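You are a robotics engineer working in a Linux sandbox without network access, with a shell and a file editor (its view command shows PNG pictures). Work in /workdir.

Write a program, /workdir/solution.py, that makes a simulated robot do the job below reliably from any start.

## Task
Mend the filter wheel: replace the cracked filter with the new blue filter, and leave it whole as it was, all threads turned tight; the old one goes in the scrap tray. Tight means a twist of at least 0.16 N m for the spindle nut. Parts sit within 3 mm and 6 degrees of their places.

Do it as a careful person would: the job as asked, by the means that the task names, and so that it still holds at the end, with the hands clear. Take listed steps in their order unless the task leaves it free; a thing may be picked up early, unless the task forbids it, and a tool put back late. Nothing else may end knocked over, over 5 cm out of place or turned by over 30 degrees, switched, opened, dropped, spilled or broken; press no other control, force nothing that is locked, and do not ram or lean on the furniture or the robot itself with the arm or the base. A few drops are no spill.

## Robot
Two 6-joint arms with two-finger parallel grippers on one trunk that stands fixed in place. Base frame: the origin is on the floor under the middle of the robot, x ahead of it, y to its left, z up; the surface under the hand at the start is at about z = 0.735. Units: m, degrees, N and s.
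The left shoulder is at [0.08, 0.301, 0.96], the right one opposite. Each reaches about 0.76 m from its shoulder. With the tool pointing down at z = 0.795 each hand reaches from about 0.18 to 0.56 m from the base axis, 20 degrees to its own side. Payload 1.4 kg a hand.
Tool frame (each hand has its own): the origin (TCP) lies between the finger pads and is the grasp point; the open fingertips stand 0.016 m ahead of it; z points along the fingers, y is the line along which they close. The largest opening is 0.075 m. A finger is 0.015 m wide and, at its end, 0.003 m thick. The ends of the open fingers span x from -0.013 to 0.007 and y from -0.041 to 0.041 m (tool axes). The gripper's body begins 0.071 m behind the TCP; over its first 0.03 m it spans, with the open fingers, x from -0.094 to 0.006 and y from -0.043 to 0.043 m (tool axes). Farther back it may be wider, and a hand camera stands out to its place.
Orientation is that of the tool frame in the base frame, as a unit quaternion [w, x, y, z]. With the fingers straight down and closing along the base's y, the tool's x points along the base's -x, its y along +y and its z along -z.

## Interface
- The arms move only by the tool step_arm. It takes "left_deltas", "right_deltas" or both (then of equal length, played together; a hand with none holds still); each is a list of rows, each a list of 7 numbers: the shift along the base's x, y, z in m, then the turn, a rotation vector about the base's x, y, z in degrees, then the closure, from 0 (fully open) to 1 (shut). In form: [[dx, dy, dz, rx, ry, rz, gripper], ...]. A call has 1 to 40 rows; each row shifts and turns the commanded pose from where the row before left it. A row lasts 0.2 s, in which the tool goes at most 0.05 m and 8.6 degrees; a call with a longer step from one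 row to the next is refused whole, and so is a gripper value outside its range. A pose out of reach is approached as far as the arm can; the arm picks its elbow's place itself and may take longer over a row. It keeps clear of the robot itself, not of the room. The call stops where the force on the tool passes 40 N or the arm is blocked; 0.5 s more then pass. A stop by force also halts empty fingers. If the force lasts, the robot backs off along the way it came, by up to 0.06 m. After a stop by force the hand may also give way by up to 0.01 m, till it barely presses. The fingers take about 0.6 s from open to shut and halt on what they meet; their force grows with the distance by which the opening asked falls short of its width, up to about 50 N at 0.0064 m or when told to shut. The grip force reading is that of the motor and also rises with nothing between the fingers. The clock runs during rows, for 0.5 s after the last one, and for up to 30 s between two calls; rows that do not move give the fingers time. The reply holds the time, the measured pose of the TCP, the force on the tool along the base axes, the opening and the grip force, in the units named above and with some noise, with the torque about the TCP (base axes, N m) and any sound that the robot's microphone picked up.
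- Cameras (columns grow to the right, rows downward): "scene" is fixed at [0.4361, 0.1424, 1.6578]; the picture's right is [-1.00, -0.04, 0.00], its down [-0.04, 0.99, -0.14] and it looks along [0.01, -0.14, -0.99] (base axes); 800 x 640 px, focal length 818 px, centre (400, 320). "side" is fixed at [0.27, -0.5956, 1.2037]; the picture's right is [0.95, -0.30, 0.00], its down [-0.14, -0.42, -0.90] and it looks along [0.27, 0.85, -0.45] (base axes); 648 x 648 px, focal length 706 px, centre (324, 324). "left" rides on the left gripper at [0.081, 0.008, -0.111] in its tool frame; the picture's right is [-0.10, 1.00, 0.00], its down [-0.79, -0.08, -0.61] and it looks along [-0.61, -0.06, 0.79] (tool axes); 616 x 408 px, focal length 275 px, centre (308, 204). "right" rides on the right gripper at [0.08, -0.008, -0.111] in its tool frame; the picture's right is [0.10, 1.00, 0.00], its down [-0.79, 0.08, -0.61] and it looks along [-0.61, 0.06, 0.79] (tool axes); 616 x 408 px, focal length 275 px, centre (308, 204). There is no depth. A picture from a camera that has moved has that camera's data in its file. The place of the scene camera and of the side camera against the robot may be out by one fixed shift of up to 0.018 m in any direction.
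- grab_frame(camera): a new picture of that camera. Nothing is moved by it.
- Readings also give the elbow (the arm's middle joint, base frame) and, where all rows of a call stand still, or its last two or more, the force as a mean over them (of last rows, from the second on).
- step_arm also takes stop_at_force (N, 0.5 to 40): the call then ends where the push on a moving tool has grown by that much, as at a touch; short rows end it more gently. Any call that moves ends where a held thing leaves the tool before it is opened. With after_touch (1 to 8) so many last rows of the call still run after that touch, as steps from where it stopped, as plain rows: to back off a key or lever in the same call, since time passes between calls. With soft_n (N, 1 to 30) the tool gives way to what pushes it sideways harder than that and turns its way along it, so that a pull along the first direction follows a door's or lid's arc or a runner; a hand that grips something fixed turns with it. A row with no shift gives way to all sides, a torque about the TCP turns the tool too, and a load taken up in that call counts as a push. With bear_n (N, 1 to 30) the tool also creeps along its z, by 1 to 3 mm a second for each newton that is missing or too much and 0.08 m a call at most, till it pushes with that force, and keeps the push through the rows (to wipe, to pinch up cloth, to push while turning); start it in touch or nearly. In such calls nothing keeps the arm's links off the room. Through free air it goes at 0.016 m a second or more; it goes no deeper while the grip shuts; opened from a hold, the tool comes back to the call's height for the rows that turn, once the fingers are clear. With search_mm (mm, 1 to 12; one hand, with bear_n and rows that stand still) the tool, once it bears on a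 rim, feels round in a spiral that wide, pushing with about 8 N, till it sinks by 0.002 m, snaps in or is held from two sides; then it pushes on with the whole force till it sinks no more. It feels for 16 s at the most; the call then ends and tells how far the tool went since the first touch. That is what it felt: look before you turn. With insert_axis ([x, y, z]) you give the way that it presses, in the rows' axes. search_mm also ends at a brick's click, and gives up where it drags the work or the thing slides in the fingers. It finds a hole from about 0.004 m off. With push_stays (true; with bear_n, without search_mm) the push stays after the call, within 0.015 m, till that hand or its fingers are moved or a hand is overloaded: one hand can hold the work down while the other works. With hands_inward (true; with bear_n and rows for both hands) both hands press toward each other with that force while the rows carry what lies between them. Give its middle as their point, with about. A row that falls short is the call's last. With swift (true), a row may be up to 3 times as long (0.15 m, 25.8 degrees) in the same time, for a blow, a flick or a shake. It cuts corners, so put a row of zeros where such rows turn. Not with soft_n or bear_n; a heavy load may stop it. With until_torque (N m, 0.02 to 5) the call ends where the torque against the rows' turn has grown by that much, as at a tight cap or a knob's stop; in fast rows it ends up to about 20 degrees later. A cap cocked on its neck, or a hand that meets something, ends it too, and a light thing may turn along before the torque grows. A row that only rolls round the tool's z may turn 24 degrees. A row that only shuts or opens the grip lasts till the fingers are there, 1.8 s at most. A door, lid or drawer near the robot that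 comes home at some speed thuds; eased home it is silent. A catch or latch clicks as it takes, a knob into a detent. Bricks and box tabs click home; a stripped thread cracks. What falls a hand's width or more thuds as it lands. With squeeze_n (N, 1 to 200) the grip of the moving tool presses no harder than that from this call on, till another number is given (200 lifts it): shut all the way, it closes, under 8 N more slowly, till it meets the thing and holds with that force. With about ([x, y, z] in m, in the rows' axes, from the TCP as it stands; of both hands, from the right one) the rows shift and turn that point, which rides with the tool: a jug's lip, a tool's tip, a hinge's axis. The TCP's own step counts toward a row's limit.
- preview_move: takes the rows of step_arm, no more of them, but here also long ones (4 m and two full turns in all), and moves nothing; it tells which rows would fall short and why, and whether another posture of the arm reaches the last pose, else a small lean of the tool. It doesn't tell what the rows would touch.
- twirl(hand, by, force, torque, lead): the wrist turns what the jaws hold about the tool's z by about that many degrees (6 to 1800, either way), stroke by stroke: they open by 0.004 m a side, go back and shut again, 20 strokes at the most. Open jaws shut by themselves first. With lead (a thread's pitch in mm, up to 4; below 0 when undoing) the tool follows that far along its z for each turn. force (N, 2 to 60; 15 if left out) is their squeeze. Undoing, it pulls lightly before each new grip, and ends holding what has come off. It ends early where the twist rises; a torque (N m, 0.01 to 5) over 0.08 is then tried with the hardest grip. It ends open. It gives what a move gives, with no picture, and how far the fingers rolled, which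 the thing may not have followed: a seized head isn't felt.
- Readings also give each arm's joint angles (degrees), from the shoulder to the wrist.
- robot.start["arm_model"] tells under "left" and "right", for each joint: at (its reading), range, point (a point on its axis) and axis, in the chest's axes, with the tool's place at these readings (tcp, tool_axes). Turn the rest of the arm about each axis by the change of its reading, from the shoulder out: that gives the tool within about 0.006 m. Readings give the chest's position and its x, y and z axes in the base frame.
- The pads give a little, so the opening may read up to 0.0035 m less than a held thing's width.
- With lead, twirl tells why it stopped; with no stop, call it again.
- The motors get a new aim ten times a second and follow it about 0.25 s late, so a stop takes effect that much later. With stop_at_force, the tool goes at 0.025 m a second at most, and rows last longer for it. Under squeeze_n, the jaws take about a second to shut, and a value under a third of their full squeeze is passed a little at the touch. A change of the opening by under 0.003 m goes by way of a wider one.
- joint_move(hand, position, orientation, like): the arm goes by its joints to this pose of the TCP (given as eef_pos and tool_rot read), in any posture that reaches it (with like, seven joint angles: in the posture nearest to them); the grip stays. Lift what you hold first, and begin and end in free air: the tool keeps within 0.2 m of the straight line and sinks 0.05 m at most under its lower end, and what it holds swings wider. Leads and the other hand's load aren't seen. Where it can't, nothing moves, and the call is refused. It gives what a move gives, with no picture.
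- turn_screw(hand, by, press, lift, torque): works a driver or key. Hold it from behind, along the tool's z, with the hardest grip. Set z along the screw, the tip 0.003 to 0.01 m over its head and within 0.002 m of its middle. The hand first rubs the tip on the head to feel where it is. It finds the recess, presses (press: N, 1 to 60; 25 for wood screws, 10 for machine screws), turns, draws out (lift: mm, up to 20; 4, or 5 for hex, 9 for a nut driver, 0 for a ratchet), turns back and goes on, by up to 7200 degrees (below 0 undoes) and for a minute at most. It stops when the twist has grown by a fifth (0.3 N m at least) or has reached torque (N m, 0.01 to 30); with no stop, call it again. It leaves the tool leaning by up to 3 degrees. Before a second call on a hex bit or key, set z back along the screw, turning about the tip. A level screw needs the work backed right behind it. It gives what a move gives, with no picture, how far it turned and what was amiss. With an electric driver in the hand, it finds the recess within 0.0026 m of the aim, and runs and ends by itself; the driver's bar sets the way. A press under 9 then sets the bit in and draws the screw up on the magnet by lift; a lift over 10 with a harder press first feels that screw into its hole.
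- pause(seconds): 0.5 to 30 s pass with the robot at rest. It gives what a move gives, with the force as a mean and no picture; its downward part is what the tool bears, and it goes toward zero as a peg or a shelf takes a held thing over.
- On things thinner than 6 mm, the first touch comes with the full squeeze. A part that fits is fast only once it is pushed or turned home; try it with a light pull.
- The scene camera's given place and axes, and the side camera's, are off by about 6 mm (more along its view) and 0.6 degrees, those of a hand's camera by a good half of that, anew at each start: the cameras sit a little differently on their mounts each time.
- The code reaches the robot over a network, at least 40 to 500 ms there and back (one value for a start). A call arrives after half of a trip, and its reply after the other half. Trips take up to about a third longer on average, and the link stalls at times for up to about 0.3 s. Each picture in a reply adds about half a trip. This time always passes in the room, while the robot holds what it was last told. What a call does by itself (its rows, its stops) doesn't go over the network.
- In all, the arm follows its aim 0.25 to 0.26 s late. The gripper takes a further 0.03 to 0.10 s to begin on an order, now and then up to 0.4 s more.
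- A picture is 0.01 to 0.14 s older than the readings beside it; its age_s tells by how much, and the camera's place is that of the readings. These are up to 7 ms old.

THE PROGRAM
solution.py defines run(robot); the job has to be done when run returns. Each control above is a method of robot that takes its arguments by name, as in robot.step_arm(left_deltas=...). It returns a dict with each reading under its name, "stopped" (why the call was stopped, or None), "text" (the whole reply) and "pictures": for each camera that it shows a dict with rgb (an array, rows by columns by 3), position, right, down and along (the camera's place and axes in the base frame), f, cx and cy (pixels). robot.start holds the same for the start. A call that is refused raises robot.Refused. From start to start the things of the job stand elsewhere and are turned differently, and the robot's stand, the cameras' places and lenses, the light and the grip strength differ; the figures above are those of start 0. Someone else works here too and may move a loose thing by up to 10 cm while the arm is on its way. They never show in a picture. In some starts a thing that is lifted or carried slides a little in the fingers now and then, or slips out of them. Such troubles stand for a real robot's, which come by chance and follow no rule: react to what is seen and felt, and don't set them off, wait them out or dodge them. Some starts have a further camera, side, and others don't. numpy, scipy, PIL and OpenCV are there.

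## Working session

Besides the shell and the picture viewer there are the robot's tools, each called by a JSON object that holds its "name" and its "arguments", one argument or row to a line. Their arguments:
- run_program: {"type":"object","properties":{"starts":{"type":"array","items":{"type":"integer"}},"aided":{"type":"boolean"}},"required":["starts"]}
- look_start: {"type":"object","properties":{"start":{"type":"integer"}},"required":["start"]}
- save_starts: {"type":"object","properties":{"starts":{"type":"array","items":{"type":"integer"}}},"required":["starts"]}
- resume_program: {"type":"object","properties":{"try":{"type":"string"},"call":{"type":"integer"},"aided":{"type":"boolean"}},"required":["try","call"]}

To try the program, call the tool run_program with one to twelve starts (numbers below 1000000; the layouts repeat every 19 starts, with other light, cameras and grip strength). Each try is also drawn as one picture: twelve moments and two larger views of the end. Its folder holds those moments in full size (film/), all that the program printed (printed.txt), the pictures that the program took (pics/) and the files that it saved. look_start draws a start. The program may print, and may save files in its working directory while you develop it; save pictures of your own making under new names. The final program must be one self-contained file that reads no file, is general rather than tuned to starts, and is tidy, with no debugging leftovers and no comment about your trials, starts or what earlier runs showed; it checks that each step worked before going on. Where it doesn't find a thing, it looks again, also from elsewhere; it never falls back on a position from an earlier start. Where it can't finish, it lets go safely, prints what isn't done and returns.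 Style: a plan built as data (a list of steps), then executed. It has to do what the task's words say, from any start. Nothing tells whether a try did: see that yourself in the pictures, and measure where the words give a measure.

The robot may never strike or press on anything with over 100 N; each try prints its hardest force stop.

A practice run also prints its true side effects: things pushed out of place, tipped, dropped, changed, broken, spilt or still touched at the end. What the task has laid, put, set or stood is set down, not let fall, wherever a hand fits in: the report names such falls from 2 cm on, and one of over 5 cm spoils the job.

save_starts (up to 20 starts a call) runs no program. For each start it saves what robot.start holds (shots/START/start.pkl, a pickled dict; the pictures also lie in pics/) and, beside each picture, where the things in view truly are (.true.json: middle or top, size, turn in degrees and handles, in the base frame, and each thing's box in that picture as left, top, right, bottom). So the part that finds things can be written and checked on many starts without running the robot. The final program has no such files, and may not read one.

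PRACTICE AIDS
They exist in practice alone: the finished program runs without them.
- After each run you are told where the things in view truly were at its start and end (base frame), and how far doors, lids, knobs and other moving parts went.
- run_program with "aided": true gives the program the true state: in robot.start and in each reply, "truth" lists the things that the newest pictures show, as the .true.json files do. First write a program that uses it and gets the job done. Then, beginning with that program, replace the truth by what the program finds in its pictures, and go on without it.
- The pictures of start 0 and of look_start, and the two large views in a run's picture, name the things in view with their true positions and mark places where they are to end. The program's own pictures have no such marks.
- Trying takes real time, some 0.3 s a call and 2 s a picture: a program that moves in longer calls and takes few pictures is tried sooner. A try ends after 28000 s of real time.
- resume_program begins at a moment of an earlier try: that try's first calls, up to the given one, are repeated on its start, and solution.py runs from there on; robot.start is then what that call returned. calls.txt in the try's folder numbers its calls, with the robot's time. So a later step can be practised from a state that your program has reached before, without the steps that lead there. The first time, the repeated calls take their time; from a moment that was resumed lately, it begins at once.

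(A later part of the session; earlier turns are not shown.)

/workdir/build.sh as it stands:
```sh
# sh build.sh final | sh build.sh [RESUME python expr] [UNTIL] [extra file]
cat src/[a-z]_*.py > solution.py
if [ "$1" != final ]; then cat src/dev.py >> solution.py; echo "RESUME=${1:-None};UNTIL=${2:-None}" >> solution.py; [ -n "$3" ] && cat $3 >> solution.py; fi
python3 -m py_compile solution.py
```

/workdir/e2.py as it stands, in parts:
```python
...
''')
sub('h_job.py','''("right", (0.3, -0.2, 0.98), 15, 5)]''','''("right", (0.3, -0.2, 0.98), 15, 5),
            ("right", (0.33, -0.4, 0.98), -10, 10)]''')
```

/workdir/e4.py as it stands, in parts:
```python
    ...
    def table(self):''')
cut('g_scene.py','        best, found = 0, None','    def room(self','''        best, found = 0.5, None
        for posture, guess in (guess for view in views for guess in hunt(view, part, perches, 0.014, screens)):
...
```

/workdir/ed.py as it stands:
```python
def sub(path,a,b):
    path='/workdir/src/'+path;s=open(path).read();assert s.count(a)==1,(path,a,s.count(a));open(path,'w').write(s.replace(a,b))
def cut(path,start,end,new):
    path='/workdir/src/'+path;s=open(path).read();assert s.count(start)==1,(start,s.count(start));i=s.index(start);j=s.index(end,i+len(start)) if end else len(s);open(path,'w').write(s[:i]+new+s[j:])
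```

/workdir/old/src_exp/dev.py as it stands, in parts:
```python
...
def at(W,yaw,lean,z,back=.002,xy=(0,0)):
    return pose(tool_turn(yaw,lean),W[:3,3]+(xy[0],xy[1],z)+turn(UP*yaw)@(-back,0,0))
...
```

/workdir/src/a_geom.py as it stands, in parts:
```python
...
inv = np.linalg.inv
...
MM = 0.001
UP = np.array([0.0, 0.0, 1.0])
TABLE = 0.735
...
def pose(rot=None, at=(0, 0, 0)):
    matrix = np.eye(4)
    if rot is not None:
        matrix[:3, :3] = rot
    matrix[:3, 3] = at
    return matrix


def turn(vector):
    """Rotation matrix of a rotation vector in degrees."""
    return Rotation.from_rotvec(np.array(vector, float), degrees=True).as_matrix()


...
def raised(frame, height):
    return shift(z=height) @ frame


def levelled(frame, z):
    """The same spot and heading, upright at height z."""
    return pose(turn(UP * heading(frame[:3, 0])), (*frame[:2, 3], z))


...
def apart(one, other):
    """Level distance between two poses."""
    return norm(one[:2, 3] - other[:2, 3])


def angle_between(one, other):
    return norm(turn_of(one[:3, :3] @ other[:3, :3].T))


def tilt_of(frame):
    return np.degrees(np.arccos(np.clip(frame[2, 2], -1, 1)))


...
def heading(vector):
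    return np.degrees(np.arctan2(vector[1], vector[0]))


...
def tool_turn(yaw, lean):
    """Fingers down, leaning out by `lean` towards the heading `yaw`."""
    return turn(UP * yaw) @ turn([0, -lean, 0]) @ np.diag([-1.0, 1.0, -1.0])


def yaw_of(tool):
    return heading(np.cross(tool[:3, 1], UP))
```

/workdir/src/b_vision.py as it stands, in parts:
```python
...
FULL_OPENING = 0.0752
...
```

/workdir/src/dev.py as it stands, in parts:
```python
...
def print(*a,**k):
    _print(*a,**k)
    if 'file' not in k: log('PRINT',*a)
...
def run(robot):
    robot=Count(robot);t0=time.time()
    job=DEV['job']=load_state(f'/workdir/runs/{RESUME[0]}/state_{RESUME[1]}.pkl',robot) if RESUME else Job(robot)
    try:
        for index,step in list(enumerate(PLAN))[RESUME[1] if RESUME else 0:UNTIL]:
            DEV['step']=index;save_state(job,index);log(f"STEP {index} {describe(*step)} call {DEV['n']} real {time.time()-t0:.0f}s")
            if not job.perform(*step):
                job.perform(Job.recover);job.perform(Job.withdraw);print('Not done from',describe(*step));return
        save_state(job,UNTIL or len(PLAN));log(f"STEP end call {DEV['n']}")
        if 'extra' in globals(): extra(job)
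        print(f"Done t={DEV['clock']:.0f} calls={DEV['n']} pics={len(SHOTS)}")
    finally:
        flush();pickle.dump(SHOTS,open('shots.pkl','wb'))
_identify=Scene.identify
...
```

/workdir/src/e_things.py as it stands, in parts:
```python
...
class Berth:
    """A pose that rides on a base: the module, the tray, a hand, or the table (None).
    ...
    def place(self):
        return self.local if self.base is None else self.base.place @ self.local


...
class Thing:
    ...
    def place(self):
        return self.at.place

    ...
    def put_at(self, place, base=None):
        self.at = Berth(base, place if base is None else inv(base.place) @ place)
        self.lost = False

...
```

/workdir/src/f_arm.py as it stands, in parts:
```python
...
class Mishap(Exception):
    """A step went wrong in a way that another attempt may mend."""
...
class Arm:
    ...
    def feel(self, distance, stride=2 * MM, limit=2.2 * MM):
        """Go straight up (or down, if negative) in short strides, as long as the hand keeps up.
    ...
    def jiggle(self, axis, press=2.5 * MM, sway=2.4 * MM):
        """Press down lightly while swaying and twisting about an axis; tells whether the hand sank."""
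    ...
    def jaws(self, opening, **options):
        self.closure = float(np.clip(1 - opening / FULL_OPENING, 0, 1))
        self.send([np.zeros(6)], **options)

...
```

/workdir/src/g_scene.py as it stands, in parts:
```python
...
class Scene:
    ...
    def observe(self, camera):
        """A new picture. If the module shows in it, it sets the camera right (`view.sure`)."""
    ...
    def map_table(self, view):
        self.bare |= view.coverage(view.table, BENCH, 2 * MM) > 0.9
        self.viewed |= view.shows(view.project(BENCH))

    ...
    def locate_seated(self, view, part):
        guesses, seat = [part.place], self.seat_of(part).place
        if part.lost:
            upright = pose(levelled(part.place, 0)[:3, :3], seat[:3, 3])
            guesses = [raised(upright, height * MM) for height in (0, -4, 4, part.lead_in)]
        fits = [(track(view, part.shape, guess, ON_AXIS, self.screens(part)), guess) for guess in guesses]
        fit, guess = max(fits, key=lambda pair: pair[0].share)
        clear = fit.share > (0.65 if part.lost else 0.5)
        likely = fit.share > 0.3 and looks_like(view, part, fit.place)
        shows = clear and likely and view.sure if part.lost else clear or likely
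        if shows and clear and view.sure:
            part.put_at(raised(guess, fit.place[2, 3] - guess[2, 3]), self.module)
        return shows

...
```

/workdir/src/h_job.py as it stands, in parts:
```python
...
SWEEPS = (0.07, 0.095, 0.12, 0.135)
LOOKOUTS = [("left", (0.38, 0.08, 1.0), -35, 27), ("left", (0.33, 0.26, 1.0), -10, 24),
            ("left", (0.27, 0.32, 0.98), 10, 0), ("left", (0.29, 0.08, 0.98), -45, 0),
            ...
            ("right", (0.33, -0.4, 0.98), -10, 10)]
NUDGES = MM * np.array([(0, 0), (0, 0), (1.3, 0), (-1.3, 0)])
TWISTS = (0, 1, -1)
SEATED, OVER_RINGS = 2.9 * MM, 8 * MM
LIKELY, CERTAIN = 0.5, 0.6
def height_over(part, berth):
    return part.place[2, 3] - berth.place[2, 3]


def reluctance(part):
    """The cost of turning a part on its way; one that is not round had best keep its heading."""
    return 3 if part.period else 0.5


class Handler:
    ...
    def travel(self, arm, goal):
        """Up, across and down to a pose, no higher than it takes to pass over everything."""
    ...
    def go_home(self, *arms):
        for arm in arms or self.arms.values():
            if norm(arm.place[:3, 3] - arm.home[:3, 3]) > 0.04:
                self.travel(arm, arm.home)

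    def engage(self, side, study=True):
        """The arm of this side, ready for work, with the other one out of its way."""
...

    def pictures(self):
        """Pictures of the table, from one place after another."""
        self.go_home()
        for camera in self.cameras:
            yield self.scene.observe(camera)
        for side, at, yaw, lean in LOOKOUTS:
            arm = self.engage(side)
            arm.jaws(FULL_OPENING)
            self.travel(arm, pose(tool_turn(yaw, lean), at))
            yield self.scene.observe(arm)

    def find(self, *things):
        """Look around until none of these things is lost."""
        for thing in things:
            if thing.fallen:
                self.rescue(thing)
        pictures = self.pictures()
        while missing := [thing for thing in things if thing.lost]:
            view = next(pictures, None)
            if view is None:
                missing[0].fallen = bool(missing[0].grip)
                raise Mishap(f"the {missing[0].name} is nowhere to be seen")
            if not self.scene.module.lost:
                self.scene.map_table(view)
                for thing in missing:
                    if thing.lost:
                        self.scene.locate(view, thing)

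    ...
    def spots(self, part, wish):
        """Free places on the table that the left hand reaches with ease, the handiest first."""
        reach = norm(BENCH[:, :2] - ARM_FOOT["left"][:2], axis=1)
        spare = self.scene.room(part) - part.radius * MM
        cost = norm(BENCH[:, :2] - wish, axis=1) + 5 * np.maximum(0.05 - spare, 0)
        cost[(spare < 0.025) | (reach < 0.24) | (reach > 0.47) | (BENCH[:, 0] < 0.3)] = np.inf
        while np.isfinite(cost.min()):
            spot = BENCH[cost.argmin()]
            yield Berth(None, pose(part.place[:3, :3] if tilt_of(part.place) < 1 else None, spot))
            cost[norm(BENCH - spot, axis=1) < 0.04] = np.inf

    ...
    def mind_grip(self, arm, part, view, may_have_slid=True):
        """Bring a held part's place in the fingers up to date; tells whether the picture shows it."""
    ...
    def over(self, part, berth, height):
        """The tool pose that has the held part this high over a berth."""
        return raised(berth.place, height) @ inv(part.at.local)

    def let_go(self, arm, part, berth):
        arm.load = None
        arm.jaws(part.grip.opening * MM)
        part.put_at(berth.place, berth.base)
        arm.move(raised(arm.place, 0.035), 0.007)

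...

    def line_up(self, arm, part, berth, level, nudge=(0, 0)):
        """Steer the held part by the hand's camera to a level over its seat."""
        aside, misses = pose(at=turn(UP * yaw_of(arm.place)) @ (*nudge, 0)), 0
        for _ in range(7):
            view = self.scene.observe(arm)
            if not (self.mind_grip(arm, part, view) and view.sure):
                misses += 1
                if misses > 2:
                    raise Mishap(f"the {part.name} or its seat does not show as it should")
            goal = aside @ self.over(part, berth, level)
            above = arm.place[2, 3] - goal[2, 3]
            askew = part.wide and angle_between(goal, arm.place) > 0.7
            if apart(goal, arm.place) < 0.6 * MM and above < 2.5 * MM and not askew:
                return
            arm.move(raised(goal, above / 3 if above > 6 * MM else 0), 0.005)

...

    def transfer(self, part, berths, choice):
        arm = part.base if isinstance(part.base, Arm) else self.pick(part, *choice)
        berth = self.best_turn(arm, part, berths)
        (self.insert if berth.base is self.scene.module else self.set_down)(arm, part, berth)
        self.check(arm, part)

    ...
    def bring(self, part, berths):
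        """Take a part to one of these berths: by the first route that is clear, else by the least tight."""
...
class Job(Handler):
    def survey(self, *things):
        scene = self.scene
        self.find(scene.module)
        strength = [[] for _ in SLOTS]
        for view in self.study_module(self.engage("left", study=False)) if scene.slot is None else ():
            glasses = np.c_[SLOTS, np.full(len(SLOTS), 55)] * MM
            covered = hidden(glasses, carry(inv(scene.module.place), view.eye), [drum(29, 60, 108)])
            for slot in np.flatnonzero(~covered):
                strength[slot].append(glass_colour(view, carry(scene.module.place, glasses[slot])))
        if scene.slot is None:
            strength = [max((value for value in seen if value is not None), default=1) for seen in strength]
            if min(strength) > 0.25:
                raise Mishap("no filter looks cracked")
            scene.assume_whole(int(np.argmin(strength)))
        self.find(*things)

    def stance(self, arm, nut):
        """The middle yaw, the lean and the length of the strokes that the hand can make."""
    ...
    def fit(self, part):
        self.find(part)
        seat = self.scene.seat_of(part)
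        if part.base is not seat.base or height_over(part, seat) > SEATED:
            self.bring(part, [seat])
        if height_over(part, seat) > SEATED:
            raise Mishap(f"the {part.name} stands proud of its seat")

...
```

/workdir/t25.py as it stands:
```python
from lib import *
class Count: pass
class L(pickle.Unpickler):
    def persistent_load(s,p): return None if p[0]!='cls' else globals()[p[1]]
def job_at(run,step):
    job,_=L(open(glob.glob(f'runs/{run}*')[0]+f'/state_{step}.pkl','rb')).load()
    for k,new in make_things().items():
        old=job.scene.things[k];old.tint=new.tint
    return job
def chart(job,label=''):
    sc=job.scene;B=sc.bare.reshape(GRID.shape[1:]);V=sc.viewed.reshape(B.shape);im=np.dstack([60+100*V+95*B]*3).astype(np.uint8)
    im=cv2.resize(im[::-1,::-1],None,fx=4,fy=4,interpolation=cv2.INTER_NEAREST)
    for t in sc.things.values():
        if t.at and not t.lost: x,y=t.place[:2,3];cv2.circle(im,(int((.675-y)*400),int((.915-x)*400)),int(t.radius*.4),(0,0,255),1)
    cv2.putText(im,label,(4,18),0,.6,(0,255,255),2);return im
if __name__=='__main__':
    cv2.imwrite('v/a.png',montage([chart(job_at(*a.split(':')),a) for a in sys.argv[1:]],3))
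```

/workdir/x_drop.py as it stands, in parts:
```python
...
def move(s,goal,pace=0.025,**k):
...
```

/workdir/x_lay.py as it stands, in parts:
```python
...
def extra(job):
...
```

View /workdir/v/a.png

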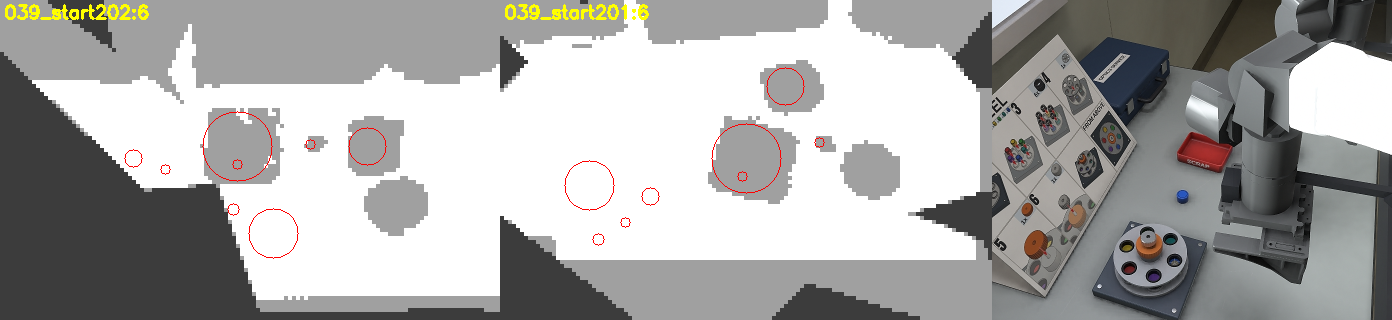

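```bash
cd /workdir && cat > e.py <<'EOF'
from ed import *
cut('h_job.py','    def line_up(self','    def transfer(self','''    def line_up(self, arm, part, berth, level):
        """Steer the held part by the hand's camera to a level over its seat."""
        misses = 0
        for _ in range(7):
            view = self.scene.observe(arm)
            if not (self.mind_grip(arm, part, view) and view.sure):
                misses += 1
                if misses > 2:
                    raise Mishap(f"the {part.name} or its seat does not show as it should")
            goal = self.over(part, berth, level)
            above = arm.place[2, 3] - goal[2, 3]
            if apart(goal, arm.place) < 0.6 * MM and above < 2.5 * MM:
                return
            arm.move(raised(goal, above / 3 if above > 6 * MM else 0), 0.005)

    def square_up(self, arm, part, berth):
        """Turn the held part, where it is, the way that its seat is turned."""
        for _ in range(4):
            self.mind_grip(arm, part, self.scene.observe(arm))
            square = pose(berth.place[:3, :3], part.place[:3, 3])
            if angle_between(square, part.place) < 0.5:
                return
            arm.move(square @ inv(part.at.local))

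    def sink(self, arm, part, berth):
        """Lower the held part, jiggling it where it catches; tells whether it reached its seat.
        A jiggle would tip the rings under the cover, so that is squared up just over them instead."""
        level = OVER_RINGS if part.wide else -5 * MM
        for _ in range(5):
            if (arm.feel(level - height_over(part, berth), stride=2.3 * MM)
                    or height_over(part, berth) < max(level, 0) + 1.8 * MM
                    or not arm.jiggle(levelled(part.place, TABLE))):
                break
        if part.wide and height_over(part, berth) < 2 * OVER_RINGS:
            self.square_up(arm, part, berth)
            arm.feel(-5 * MM - height_over(part, berth), stride=2.3 * MM)
        shows = self.mind_grip(arm, part, self.scene.observe(arm), may_have_slid=False)
        return shows and height_over(part, berth) < SEATED

    def insert(self, arm, part, berth):
        """Lower the held part into or onto its seat in the module; later tries aim a little off."""
        level = (part.lead_in + 3.5) * MM
        self.travel(arm, self.over(part, berth, level + 0.025))
        outward = turn(UP * (yaw_of(arm.place) - heading(berth.place[:3, 0])))[:, 0]
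        for distance, angle in NUDGES:
            trial = Berth(berth.base, berth.local @ pose(turn(UP * angle), outward * distance))
            self.line_up(arm, part, trial, level)
            if self.sink(arm, part, trial):
                return self.let_go(arm, part, berth)
            arm.move(raised(arm.place, level + 0.015 - height_over(part, berth)), 0.004)
        raise Mishap(f"the {part.name} does not go onto its seat")

''')
sub('h_job.py','''NUDGES = MM * np.array([(0, 0), (0, 0), (1.3, 0), (-1.3, 0)])
TWISTS = (0, 1, -1)
''','''NUDGES = ((0, 0), (0, 0), (1.3 * MM, 0.7), (-1.3 * MM, -0.7))
''')
sub('h_job.py','''def reluctance(part):''','''def sits(part, seat):
    """Whether a part is down on its seat; a cover that slopes has a tipped ring under it."""
    return (part.base is seat.base and height_over(part, seat) < SEATED
            and not (part.wide and tilt_of(part.place) > 0.9))


def reluctance(part):''')
sub('h_job.py','''        if part.base is not seat.base or height_over(part, seat) > SEATED:
            self.bring(part, [seat])
        if height_over(part, seat) > SEATED:
''','''        if not sits(part, seat):
            self.bring(part, [seat])
        if not sits(part, seat):
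''')
sub('h_job.py','Berth(None, pose(part.place[:3, :3] if tilt_of(part.place) < 1 else None, spot))','Berth(None, levelled(pose(part.place[:3, :3], spot), TABLE))')
sub('g_scene.py','''        if shows and clear and view.sure:
            part.put_at(raised(guess, fit.place[2, 3] - guess[2, 3]), self.module)
''','''        if shows and clear:
            turned, high = fit.place if part.wide else guess, fit.place if view.sure else guess
            part.put_at(pose(turned[:3, :3], (*guess[:2, 3], high[2, 3])), self.module)
''')
cut('h_job.py','LOOKOUTS = [','NUDGES','''NEAR_LOOKOUTS = [("left", (0.27, 0.32, 0.98), 10, 0), ("left", (0.29, 0.08, 0.98), -45, 0)]
LOOKOUTS = [("left", (0.38, 0.08, 1.0), -35, 27), ("left", (0.33, 0.26, 1.0), -10, 24), *NEAR_LOOKOUTS,
            ("left", (0.46, 0.2, 1.0), -15, 30), ("left", (0.36, 0.44, 1.0), 15, 22),
            ("right", (0.4, -0.2, 0.98), 15, 27), ("right", (0.3, -0.2, 0.98), 15, 5),
            ("right", (0.33, -0.4, 0.98), -10, 10)]
''')
cut('h_job.py','    def pictures(self):','    def find(self','''    def look_from(self, side, at, yaw, lean):
        arm = self.engage(side)
        arm.jaws(FULL_OPENING)
        self.travel(arm, pose(tool_turn(yaw, lean), at))
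        return self.scene.observe(arm)

    def pictures(self):
        """Pictures of the table, from one place after another."""
        self.go_home()
        for camera in self.cameras:
            yield self.scene.observe(camera)
        for lookout in LOOKOUTS:
            yield self.look_from(*lookout)

''')
sub('h_job.py','''        self.find(*things)

    def stance''','''        for lookout in reversed(NEAR_LOOKOUTS):
            scene.map_table(self.look_from(*lookout))
        self.find(*things)

    def stance''')
EOF
python3 e.py && sh build.sh None 1
```

```text
(no output)
```

{"name": "run_program", "arguments": {
  "starts": [202,201,3,8],
  "aided": true
}}

```text
start 202: the program ran to its end; ended at 32 s after 22 calls; force stops 0; side effects: none; picture: runs/042_start202/film.png
truly, at the start (base frame, m): filter module middle [0.537, 0.092, 0.786], turned -91.0 degrees; blue filter middle [0.541, -0.088, 0.744], turned 133.0 degrees; baffle ring middle [0.492, 0.093, 0.786], turned -91.0 degrees; teal filter middle [0.514, 0.054, 0.776], turned -91.0 degrees; baffle ring middle [0.514, 0.054, 0.786], turned -91.0 degrees; baffle ring middle [0.559, 0.053, 0.786], turned -91.0 degrees; yellow filter middle [0.582, 0.092, 0.776], turned -91.0 degrees; baffle ring middle [0.582, 0.092, 0.786], turned -91.0 degrees; red filter middle [0.56, 0.131, 0.776], turned -91.0 degrees; baffle ring middle [0.56, 0.131, 0.786], turned -91.0 degrees; purple filter middle [0.515, 0.132, 0.776], turned -91.0 degrees; baffle ring middle [0.515, 0.132, 0.786], turned -91.0 degrees; wheel cover middle [0.537, 0.092, 0.801], turned -91.0 degrees; belt pulley middle [0.537, 0.092, 0.818], turned -91.0 degrees; spindle nut middle [0.537, 0.092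, 0.834], turned -91.0 degrees; cracked filter middle [0.492, 0.093, 0.776], turned -91.0 degrees
truly, at the end (base frame, m): filter module middle [0.537, 0.092, 0.786], turned -91.0 degrees; blue filter middle [0.541, -0.088, 0.744], turned 133.0 degrees; baffle ring middle [0.492, 0.093, 0.786], turned -91.0 degrees; teal filter middle [0.514, 0.054, 0.776], turned -91.0 degrees; baffle ring middle [0.514, 0.054, 0.786], turned -91.0 degrees; baffle ring middle [0.559, 0.053, 0.786], turned -91.0 degrees; yellow filter middle [0.582, 0.092, 0.776], turned -91.0 degrees; baffle ring middle [0.582, 0.092, 0.786], turned -91.0 degrees; red filter middle [0.56, 0.131, 0.776], turned -91.0 degrees; baffle ring middle [0.56, 0.131, 0.786], turned -91.0 degrees; purple filter middle [0.515, 0.132, 0.776], turned -91.0 degrees; baffle ring middle [0.515, 0.132, 0.786], turned -91.0 degrees; wheel cover middle [0.537, 0.092, 0.801], turned -91.0 degrees; belt pulley middle [0.537, 0.092, 0.818], turned -91.0 degrees; spindle nut middle [0.537, 0.092, 0.834], turned -91.0 degrees; cracked filter middle [0.492, 0.093, 0.776], turned -91.0 degrees
Done t=32 calls=22 pics=6

start 201: the program ran to its end; ended at 38 s after 22 calls; force stops 0; side effects: none; picture: runs/042_start201/film.png
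truly, at the start (base frame, m): filter module middle [0.511, 0.062, 0.786], turned -103.0 degrees; blue filter middle [0.552, -0.119, 0.744], turned -127.0 degrees; baffle ring middle [0.468, 0.072, 0.786], turned -103.0 degrees; teal filter middle [0.481, 0.029, 0.776], turned -103.0 degrees; baffle ring middle [0.481, 0.029, 0.786], turned -103.0 degrees; green filter middle [0.525, 0.02, 0.776], turned -103.0 degrees; baffle ring middle [0.525, 0.02, 0.786], turned -103.0 degrees; yellow filter middle [0.555, 0.053, 0.776], turned -103.0 degrees; baffle ring middle [0.555, 0.053, 0.786], turned -103.0 degrees; red filter middle [0.542, 0.096, 0.776], turned -103.0 degrees; baffle ring middle [0.542, 0.095, 0.786], turned -103.0 degrees; purple filter middle [0.498, 0.105, 0.776], turned -103.0 degrees; baffle ring middle [0.498, 0.105, 0.786], turned -103.0 degrees; wheel cover middle [0.511, 0.062, 0.801], turned -103.0 degrees; belt pulley middle [0.511, 0.062, 0.818], turned -103.0 degrees; spindle nut middle [0.511, 0.062, 0.834], turned -103.0 degrees
truly, at the end (base frame, m): filter module middle [0.511, 0.062, 0.786], turned -103.0 degrees; blue filter middle [0.552, -0.119, 0.744], turned -127.0 degrees; baffle ring middle [0.468, 0.072, 0.786], turned -103.0 degrees; teal filter middle [0.481, 0.029, 0.776], turned -103.0 degrees; baffle ring middle [0.481, 0.029, 0.786], turned -103.0 degrees; green filter middle [0.525, 0.02, 0.776], turned -103.0 degrees; baffle ring middle [0.525, 0.02, 0.786], turned -103.0 degrees; yellow filter middle [0.555, 0.053, 0.776], turned -103.0 degrees; baffle ring middle [0.555, 0.053, 0.786], turned -103.0 degrees; red filter middle [0.542, 0.096, 0.776], turned -103.0 degrees; baffle ring middle [0.542, 0.095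, 0.786], turned -103.0 degrees; purple filter middle [0.498, 0.105, 0.776], turned -103.0 degrees; baffle ring middle [0.498, 0.105, 0.786], turned -103.0 degrees; wheel cover middle [0.511, 0.062, 0.801], turned -103.0 degrees; belt pulley middle [0.511, 0.062, 0.818], turned -103.0 degrees; spindle nut middle [0.511, 0.062, 0.834], turned -103.0 degrees
Done t=37 calls=22 pics=6

start 3: the program ran to its end; ended at 33 s after 22 calls; force stops 0; side effects: none; picture: runs/042_start3/film.png
truly, at the start (base frame, m): filter module middle [0.531, 0.198, 0.786], turned -142.0 degrees; blue filter middle [0.496, -0.033, 0.744], turned -43.0 degrees; baffle ring middle [0.503, 0.233, 0.786], turned -142.0 degrees; teal filter middle [0.486, 0.191, 0.776], turned -142.0 degrees; baffle ring middle [0.486, 0.191, 0.786], turned -142.0 degrees; green filter middle [0.514, 0.156, 0.776], turned -142.0 degrees; baffle ring middle [0.514, 0.156, 0.786], turned -142.0 degrees; yellow filter middle [0.559, 0.162, 0.776], turned -142.0 degrees; baffle ring middle [0.559, 0.162, 0.786], turned -142.0 degrees; red filter middle [0.575, 0.204, 0.776], turned -142.0 degrees; baffle ring middle [0.575, 0.204, 0.786], turned -142.0 degrees; purple filter middle [0.548, 0.239, 0.776], turned -142.0 degrees; baffle ring middle [0.548, 0.239, 0.786], turned -142.0 degrees; wheel cover middle [0.531, 0.198, 0.801], turned -142.0 degrees; belt pulley middle [0.531, 0.198, 0.818], turned -142.0 degrees; spindle nut middle [0.531, 0.198, 0.834], turned -142.0 degrees
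truly, at the end (base frame, m): filter module middle [0.531, 0.198, 0.786], turned -142.0 degrees; blue filter middle [0.496, -0.033, 0.744], turned -43.0 degrees; baffle ring middle [0.503, 0.233, 0.786], turned -142.0 degrees; teal filter middle [0.486, 0.191, 0.776], turned -142.0 degrees; baffle ring middle [0.486, 0.191, 0.786], turned -142.0 degrees; green filter middle [0.514, 0.156, 0.776], turned -142.0 degrees; baffle ring middle [0.514, 0.156, 0.786], turned -142.0 degrees; yellow filter middle [0.559, 0.162, 0.776], turned -142.0 degrees; baffle ring middle [0.559, 0.162, 0.786], turned -142.0 degrees; red filter middle [0.575, 0.204, 0.776], turned -142.0 degrees; baffle ring middle [0.575, 0.204, 0.786], turned -142.0 degrees; purple filter middle [0.548, 0.239, 0.776], turned -142.0 degrees; baffle ring middle [0.548, 0.239, 0.786], turned -142.0 degrees; wheel cover middle [0.531, 0.198, 0.801], turned -142.0 degrees; belt pulley middle [0.531, 0.198, 0.818], turned -142.0 degrees; spindle nut middle [0.531, 0.198, 0.834], turned -142.0 degrees
Done t=33 calls=22 pics=6

start 8: the program ran to its end; ended at 32 s after 22 calls; force stops 0; side effects: none; picture: runs/042_start8/film.png
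truly, at the start (base frame, m): filter module middle [0.495, 0.144, 0.786], turned -87.0 degrees; blue filter middle [0.54, -0.018, 0.744], turned 46.0 degrees; baffle ring middle [0.45, 0.141, 0.786], turned -87.0 degrees; teal filter middle [0.475, 0.103, 0.776], turned -87.0 degrees; baffle ring middle [0.475, 0.103, 0.786], turned -87.0 degrees; green filter middle [0.52, 0.106, 0.776], turned -87.0 degrees; baffle ring middle [0.52, 0.106, 0.786], turned -87.0 degrees; yellow filter middle [0.54, 0.146, 0.776], turned -87.0 degrees; baffle ring middle [0.54, 0.146, 0.786], turned -87.0 degrees; red filter middle [0.516, 0.184, 0.776], turned -87.0 degrees; baffle ring middle [0.516, 0.184, 0.786], turned -87.0 degrees; purple filter middle [0.471, 0.181, 0.776], turned -87.0 degrees; baffle ring middle [0.471, 0.181, 0.786], turned -87.0 degrees; wheel cover middle [0.495, 0.144, 0.801], turned -87.0 degrees; belt pulley middle [0.495, 0.144, 0.818], turned -87.0 degrees; spindle nut middle [0.495, 0.144, 0.834], turned -87.0 degrees
truly, at the end (base frame, m): filter module middle [0.495, 0.144, 0.786], turned -87.0 degrees; blue filter middle [0.54, -0.018, 0.744], turned 46.0 degrees; baffle ring middle [0.45, 0.141, 0.786], turned -87.0 degrees; teal filter middle [0.475, 0.103, 0.776], turned -87.0 degrees; baffle ring middle [0.475, 0.103, 0.786], turned -87.0 degrees; green filter middle [0.52, 0.106, 0.776], turned -87.0 degrees; baffle ring middle [0.52, 0.106, 0.786], turned -87.0 degrees; yellow filter middle [0.54, 0.146, 0.776], turned -87.0 degrees; baffle ring middle [0.54, 0.146, 0.786], turned -87.0 degrees; red filter middle [0.516, 0.184, 0.776], turned -87.0 degrees; baffle ring middle [0.516, 0.184, 0.786], turned -87.0 degrees; purple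 filter middle [0.471, 0.181, 0.776], turned -87.0 degrees; baffle ring middle [0.471, 0.181, 0.786], turned -87.0 degrees; wheel cover middle [0.495, 0.144, 0.801], turned -87.0 degrees; belt pulley middle [0.495, 0.144, 0.818], turned -87.0 degrees; spindle nut middle [0.495, 0.144, 0.834], turned -87.0 degrees
Done t=32 calls=22 pics=6
```

```bash
cd /workdir && python3 t25.py 042_start202:1 042_start201:1 042_start3:1 042_start8:1 && python3 -c "
import cv2;a=cv2.imread('v/a.png');cv2.imwrite('v/a.png',cv2.resize(a,None,fx=.7,fy=.7))"; cat src/c_kin.py | sed -n 40,88p
```

```text
            (wrist, np.cross(across, link)), (wrist, fingers)]


class Calibration:
    """Where the tool truly is, given its reading: joint offsets and sag, fitted to
    sightings of the module, plus what the newest sighting left unexplained."""

    NOISE = np.array([0.15] * 3 + [0.7 * MM] * 3)

    def __init__(self, side):
        self.side = side
        self.sightings = []
        self.weights = np.zeros(self.effects(pose(tool_turn(0, 0), ARM_FOOT[side] + (0.3, 0, 0))).shape[1])
        self.rest = np.zeros(6)

    def effects(self, reading):
        at, mass = reading[:3, 3], carry(reading, (-0.04, 0, -0.12))
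        lines = joint_lines(self.side, reading)
        screws = [np.r_[axis, np.radians(np.cross(axis, at - point))] for point, axis in lines]
        sags = [4 * screw * (np.cross(UP, mass - point) @ axis)
                for screw, (point, axis) in zip(screws[1:5], lines[1:5])]
        shifts = [np.r_[0, 0, 0, axis] for axis in np.diag([20, 20, 8]) * MM]
        mount = [np.r_[0, 0, 0, 0.4 * MM * axis] for axis in reading[:3, :3].T]
        return np.array([2.5 * screw for screw in screws] + sags + shifts + mount).T

    def learn(self, reading, truth, doubt):
        """Take in a sighting; `doubt` is its covariance, as turns and shifts of the tool."""
        error = np.r_[turn_of(truth[:3, :3] @ reading[:3, :3].T), truth[:3, 3] - reading[:3, 3]]
        effects, noise = self.effects(reading), np.diag(self.NOISE ** 2)
        scale = inv(np.linalg.cholesky(noise + doubt))
        self.sightings.append((reading[:3, 3], reading[:3, 2], scale @ effects, scale @ error))
        alike = [sum(norm(at - a) < 0.02 and norm(way - w) < 0.1 for a, w, _, _ in self.sightings)
                 for at, way, _, _ in self.sightings]
        rows = np.vstack([s[2] / np.sqrt(n) for s, n in zip(self.sightings, alike)])
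        values = np.concatenate([s[3] / np.sqrt(n) for s, n in zip(self.sightings, alike)])
        self.weights = np.linalg.solve(rows.T @ rows + np.eye(rows.shape[1]), rows.T @ values)
        self.rest = noise @ np.linalg.solve(noise + doubt, error - effects @ self.weights)

    def truth(self, reading):
        error = self.effects(reading) @ self.weights + self.rest
        return pose(turn(error[:3]) @ reading[:3, :3], reading[:3, 3] + error[3:])

    def reading(self, truth):
        reading = truth
        for _ in range(4):
            reading = reading @ inv(self.truth(reading)) @ truth
        return reading
```

View /workdir/v/a.png

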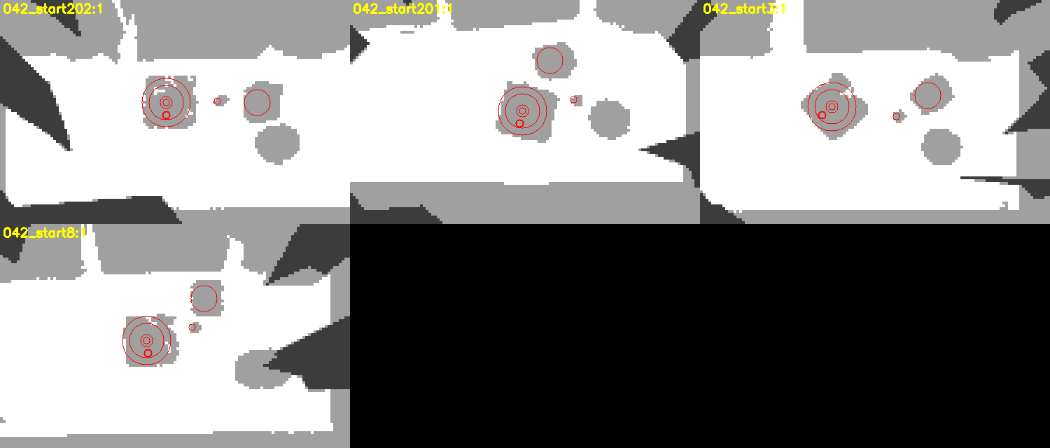

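```bash
cd /workdir && python3 - <<'EOF'
from ed import *
sub('dev.py','''        if 'extra' in globals(): extra(job)
''','''        if 'extra' in globals(): extra(job)
        if UNTIL is None:
            robot.grab_frame(camera='scene');print('tilted',[(t['name'],t['tilt']) for t in DEV['truth'] if t['tilt']>1])
''')
EOF
sh build.sh
```

```text
(no output)
```

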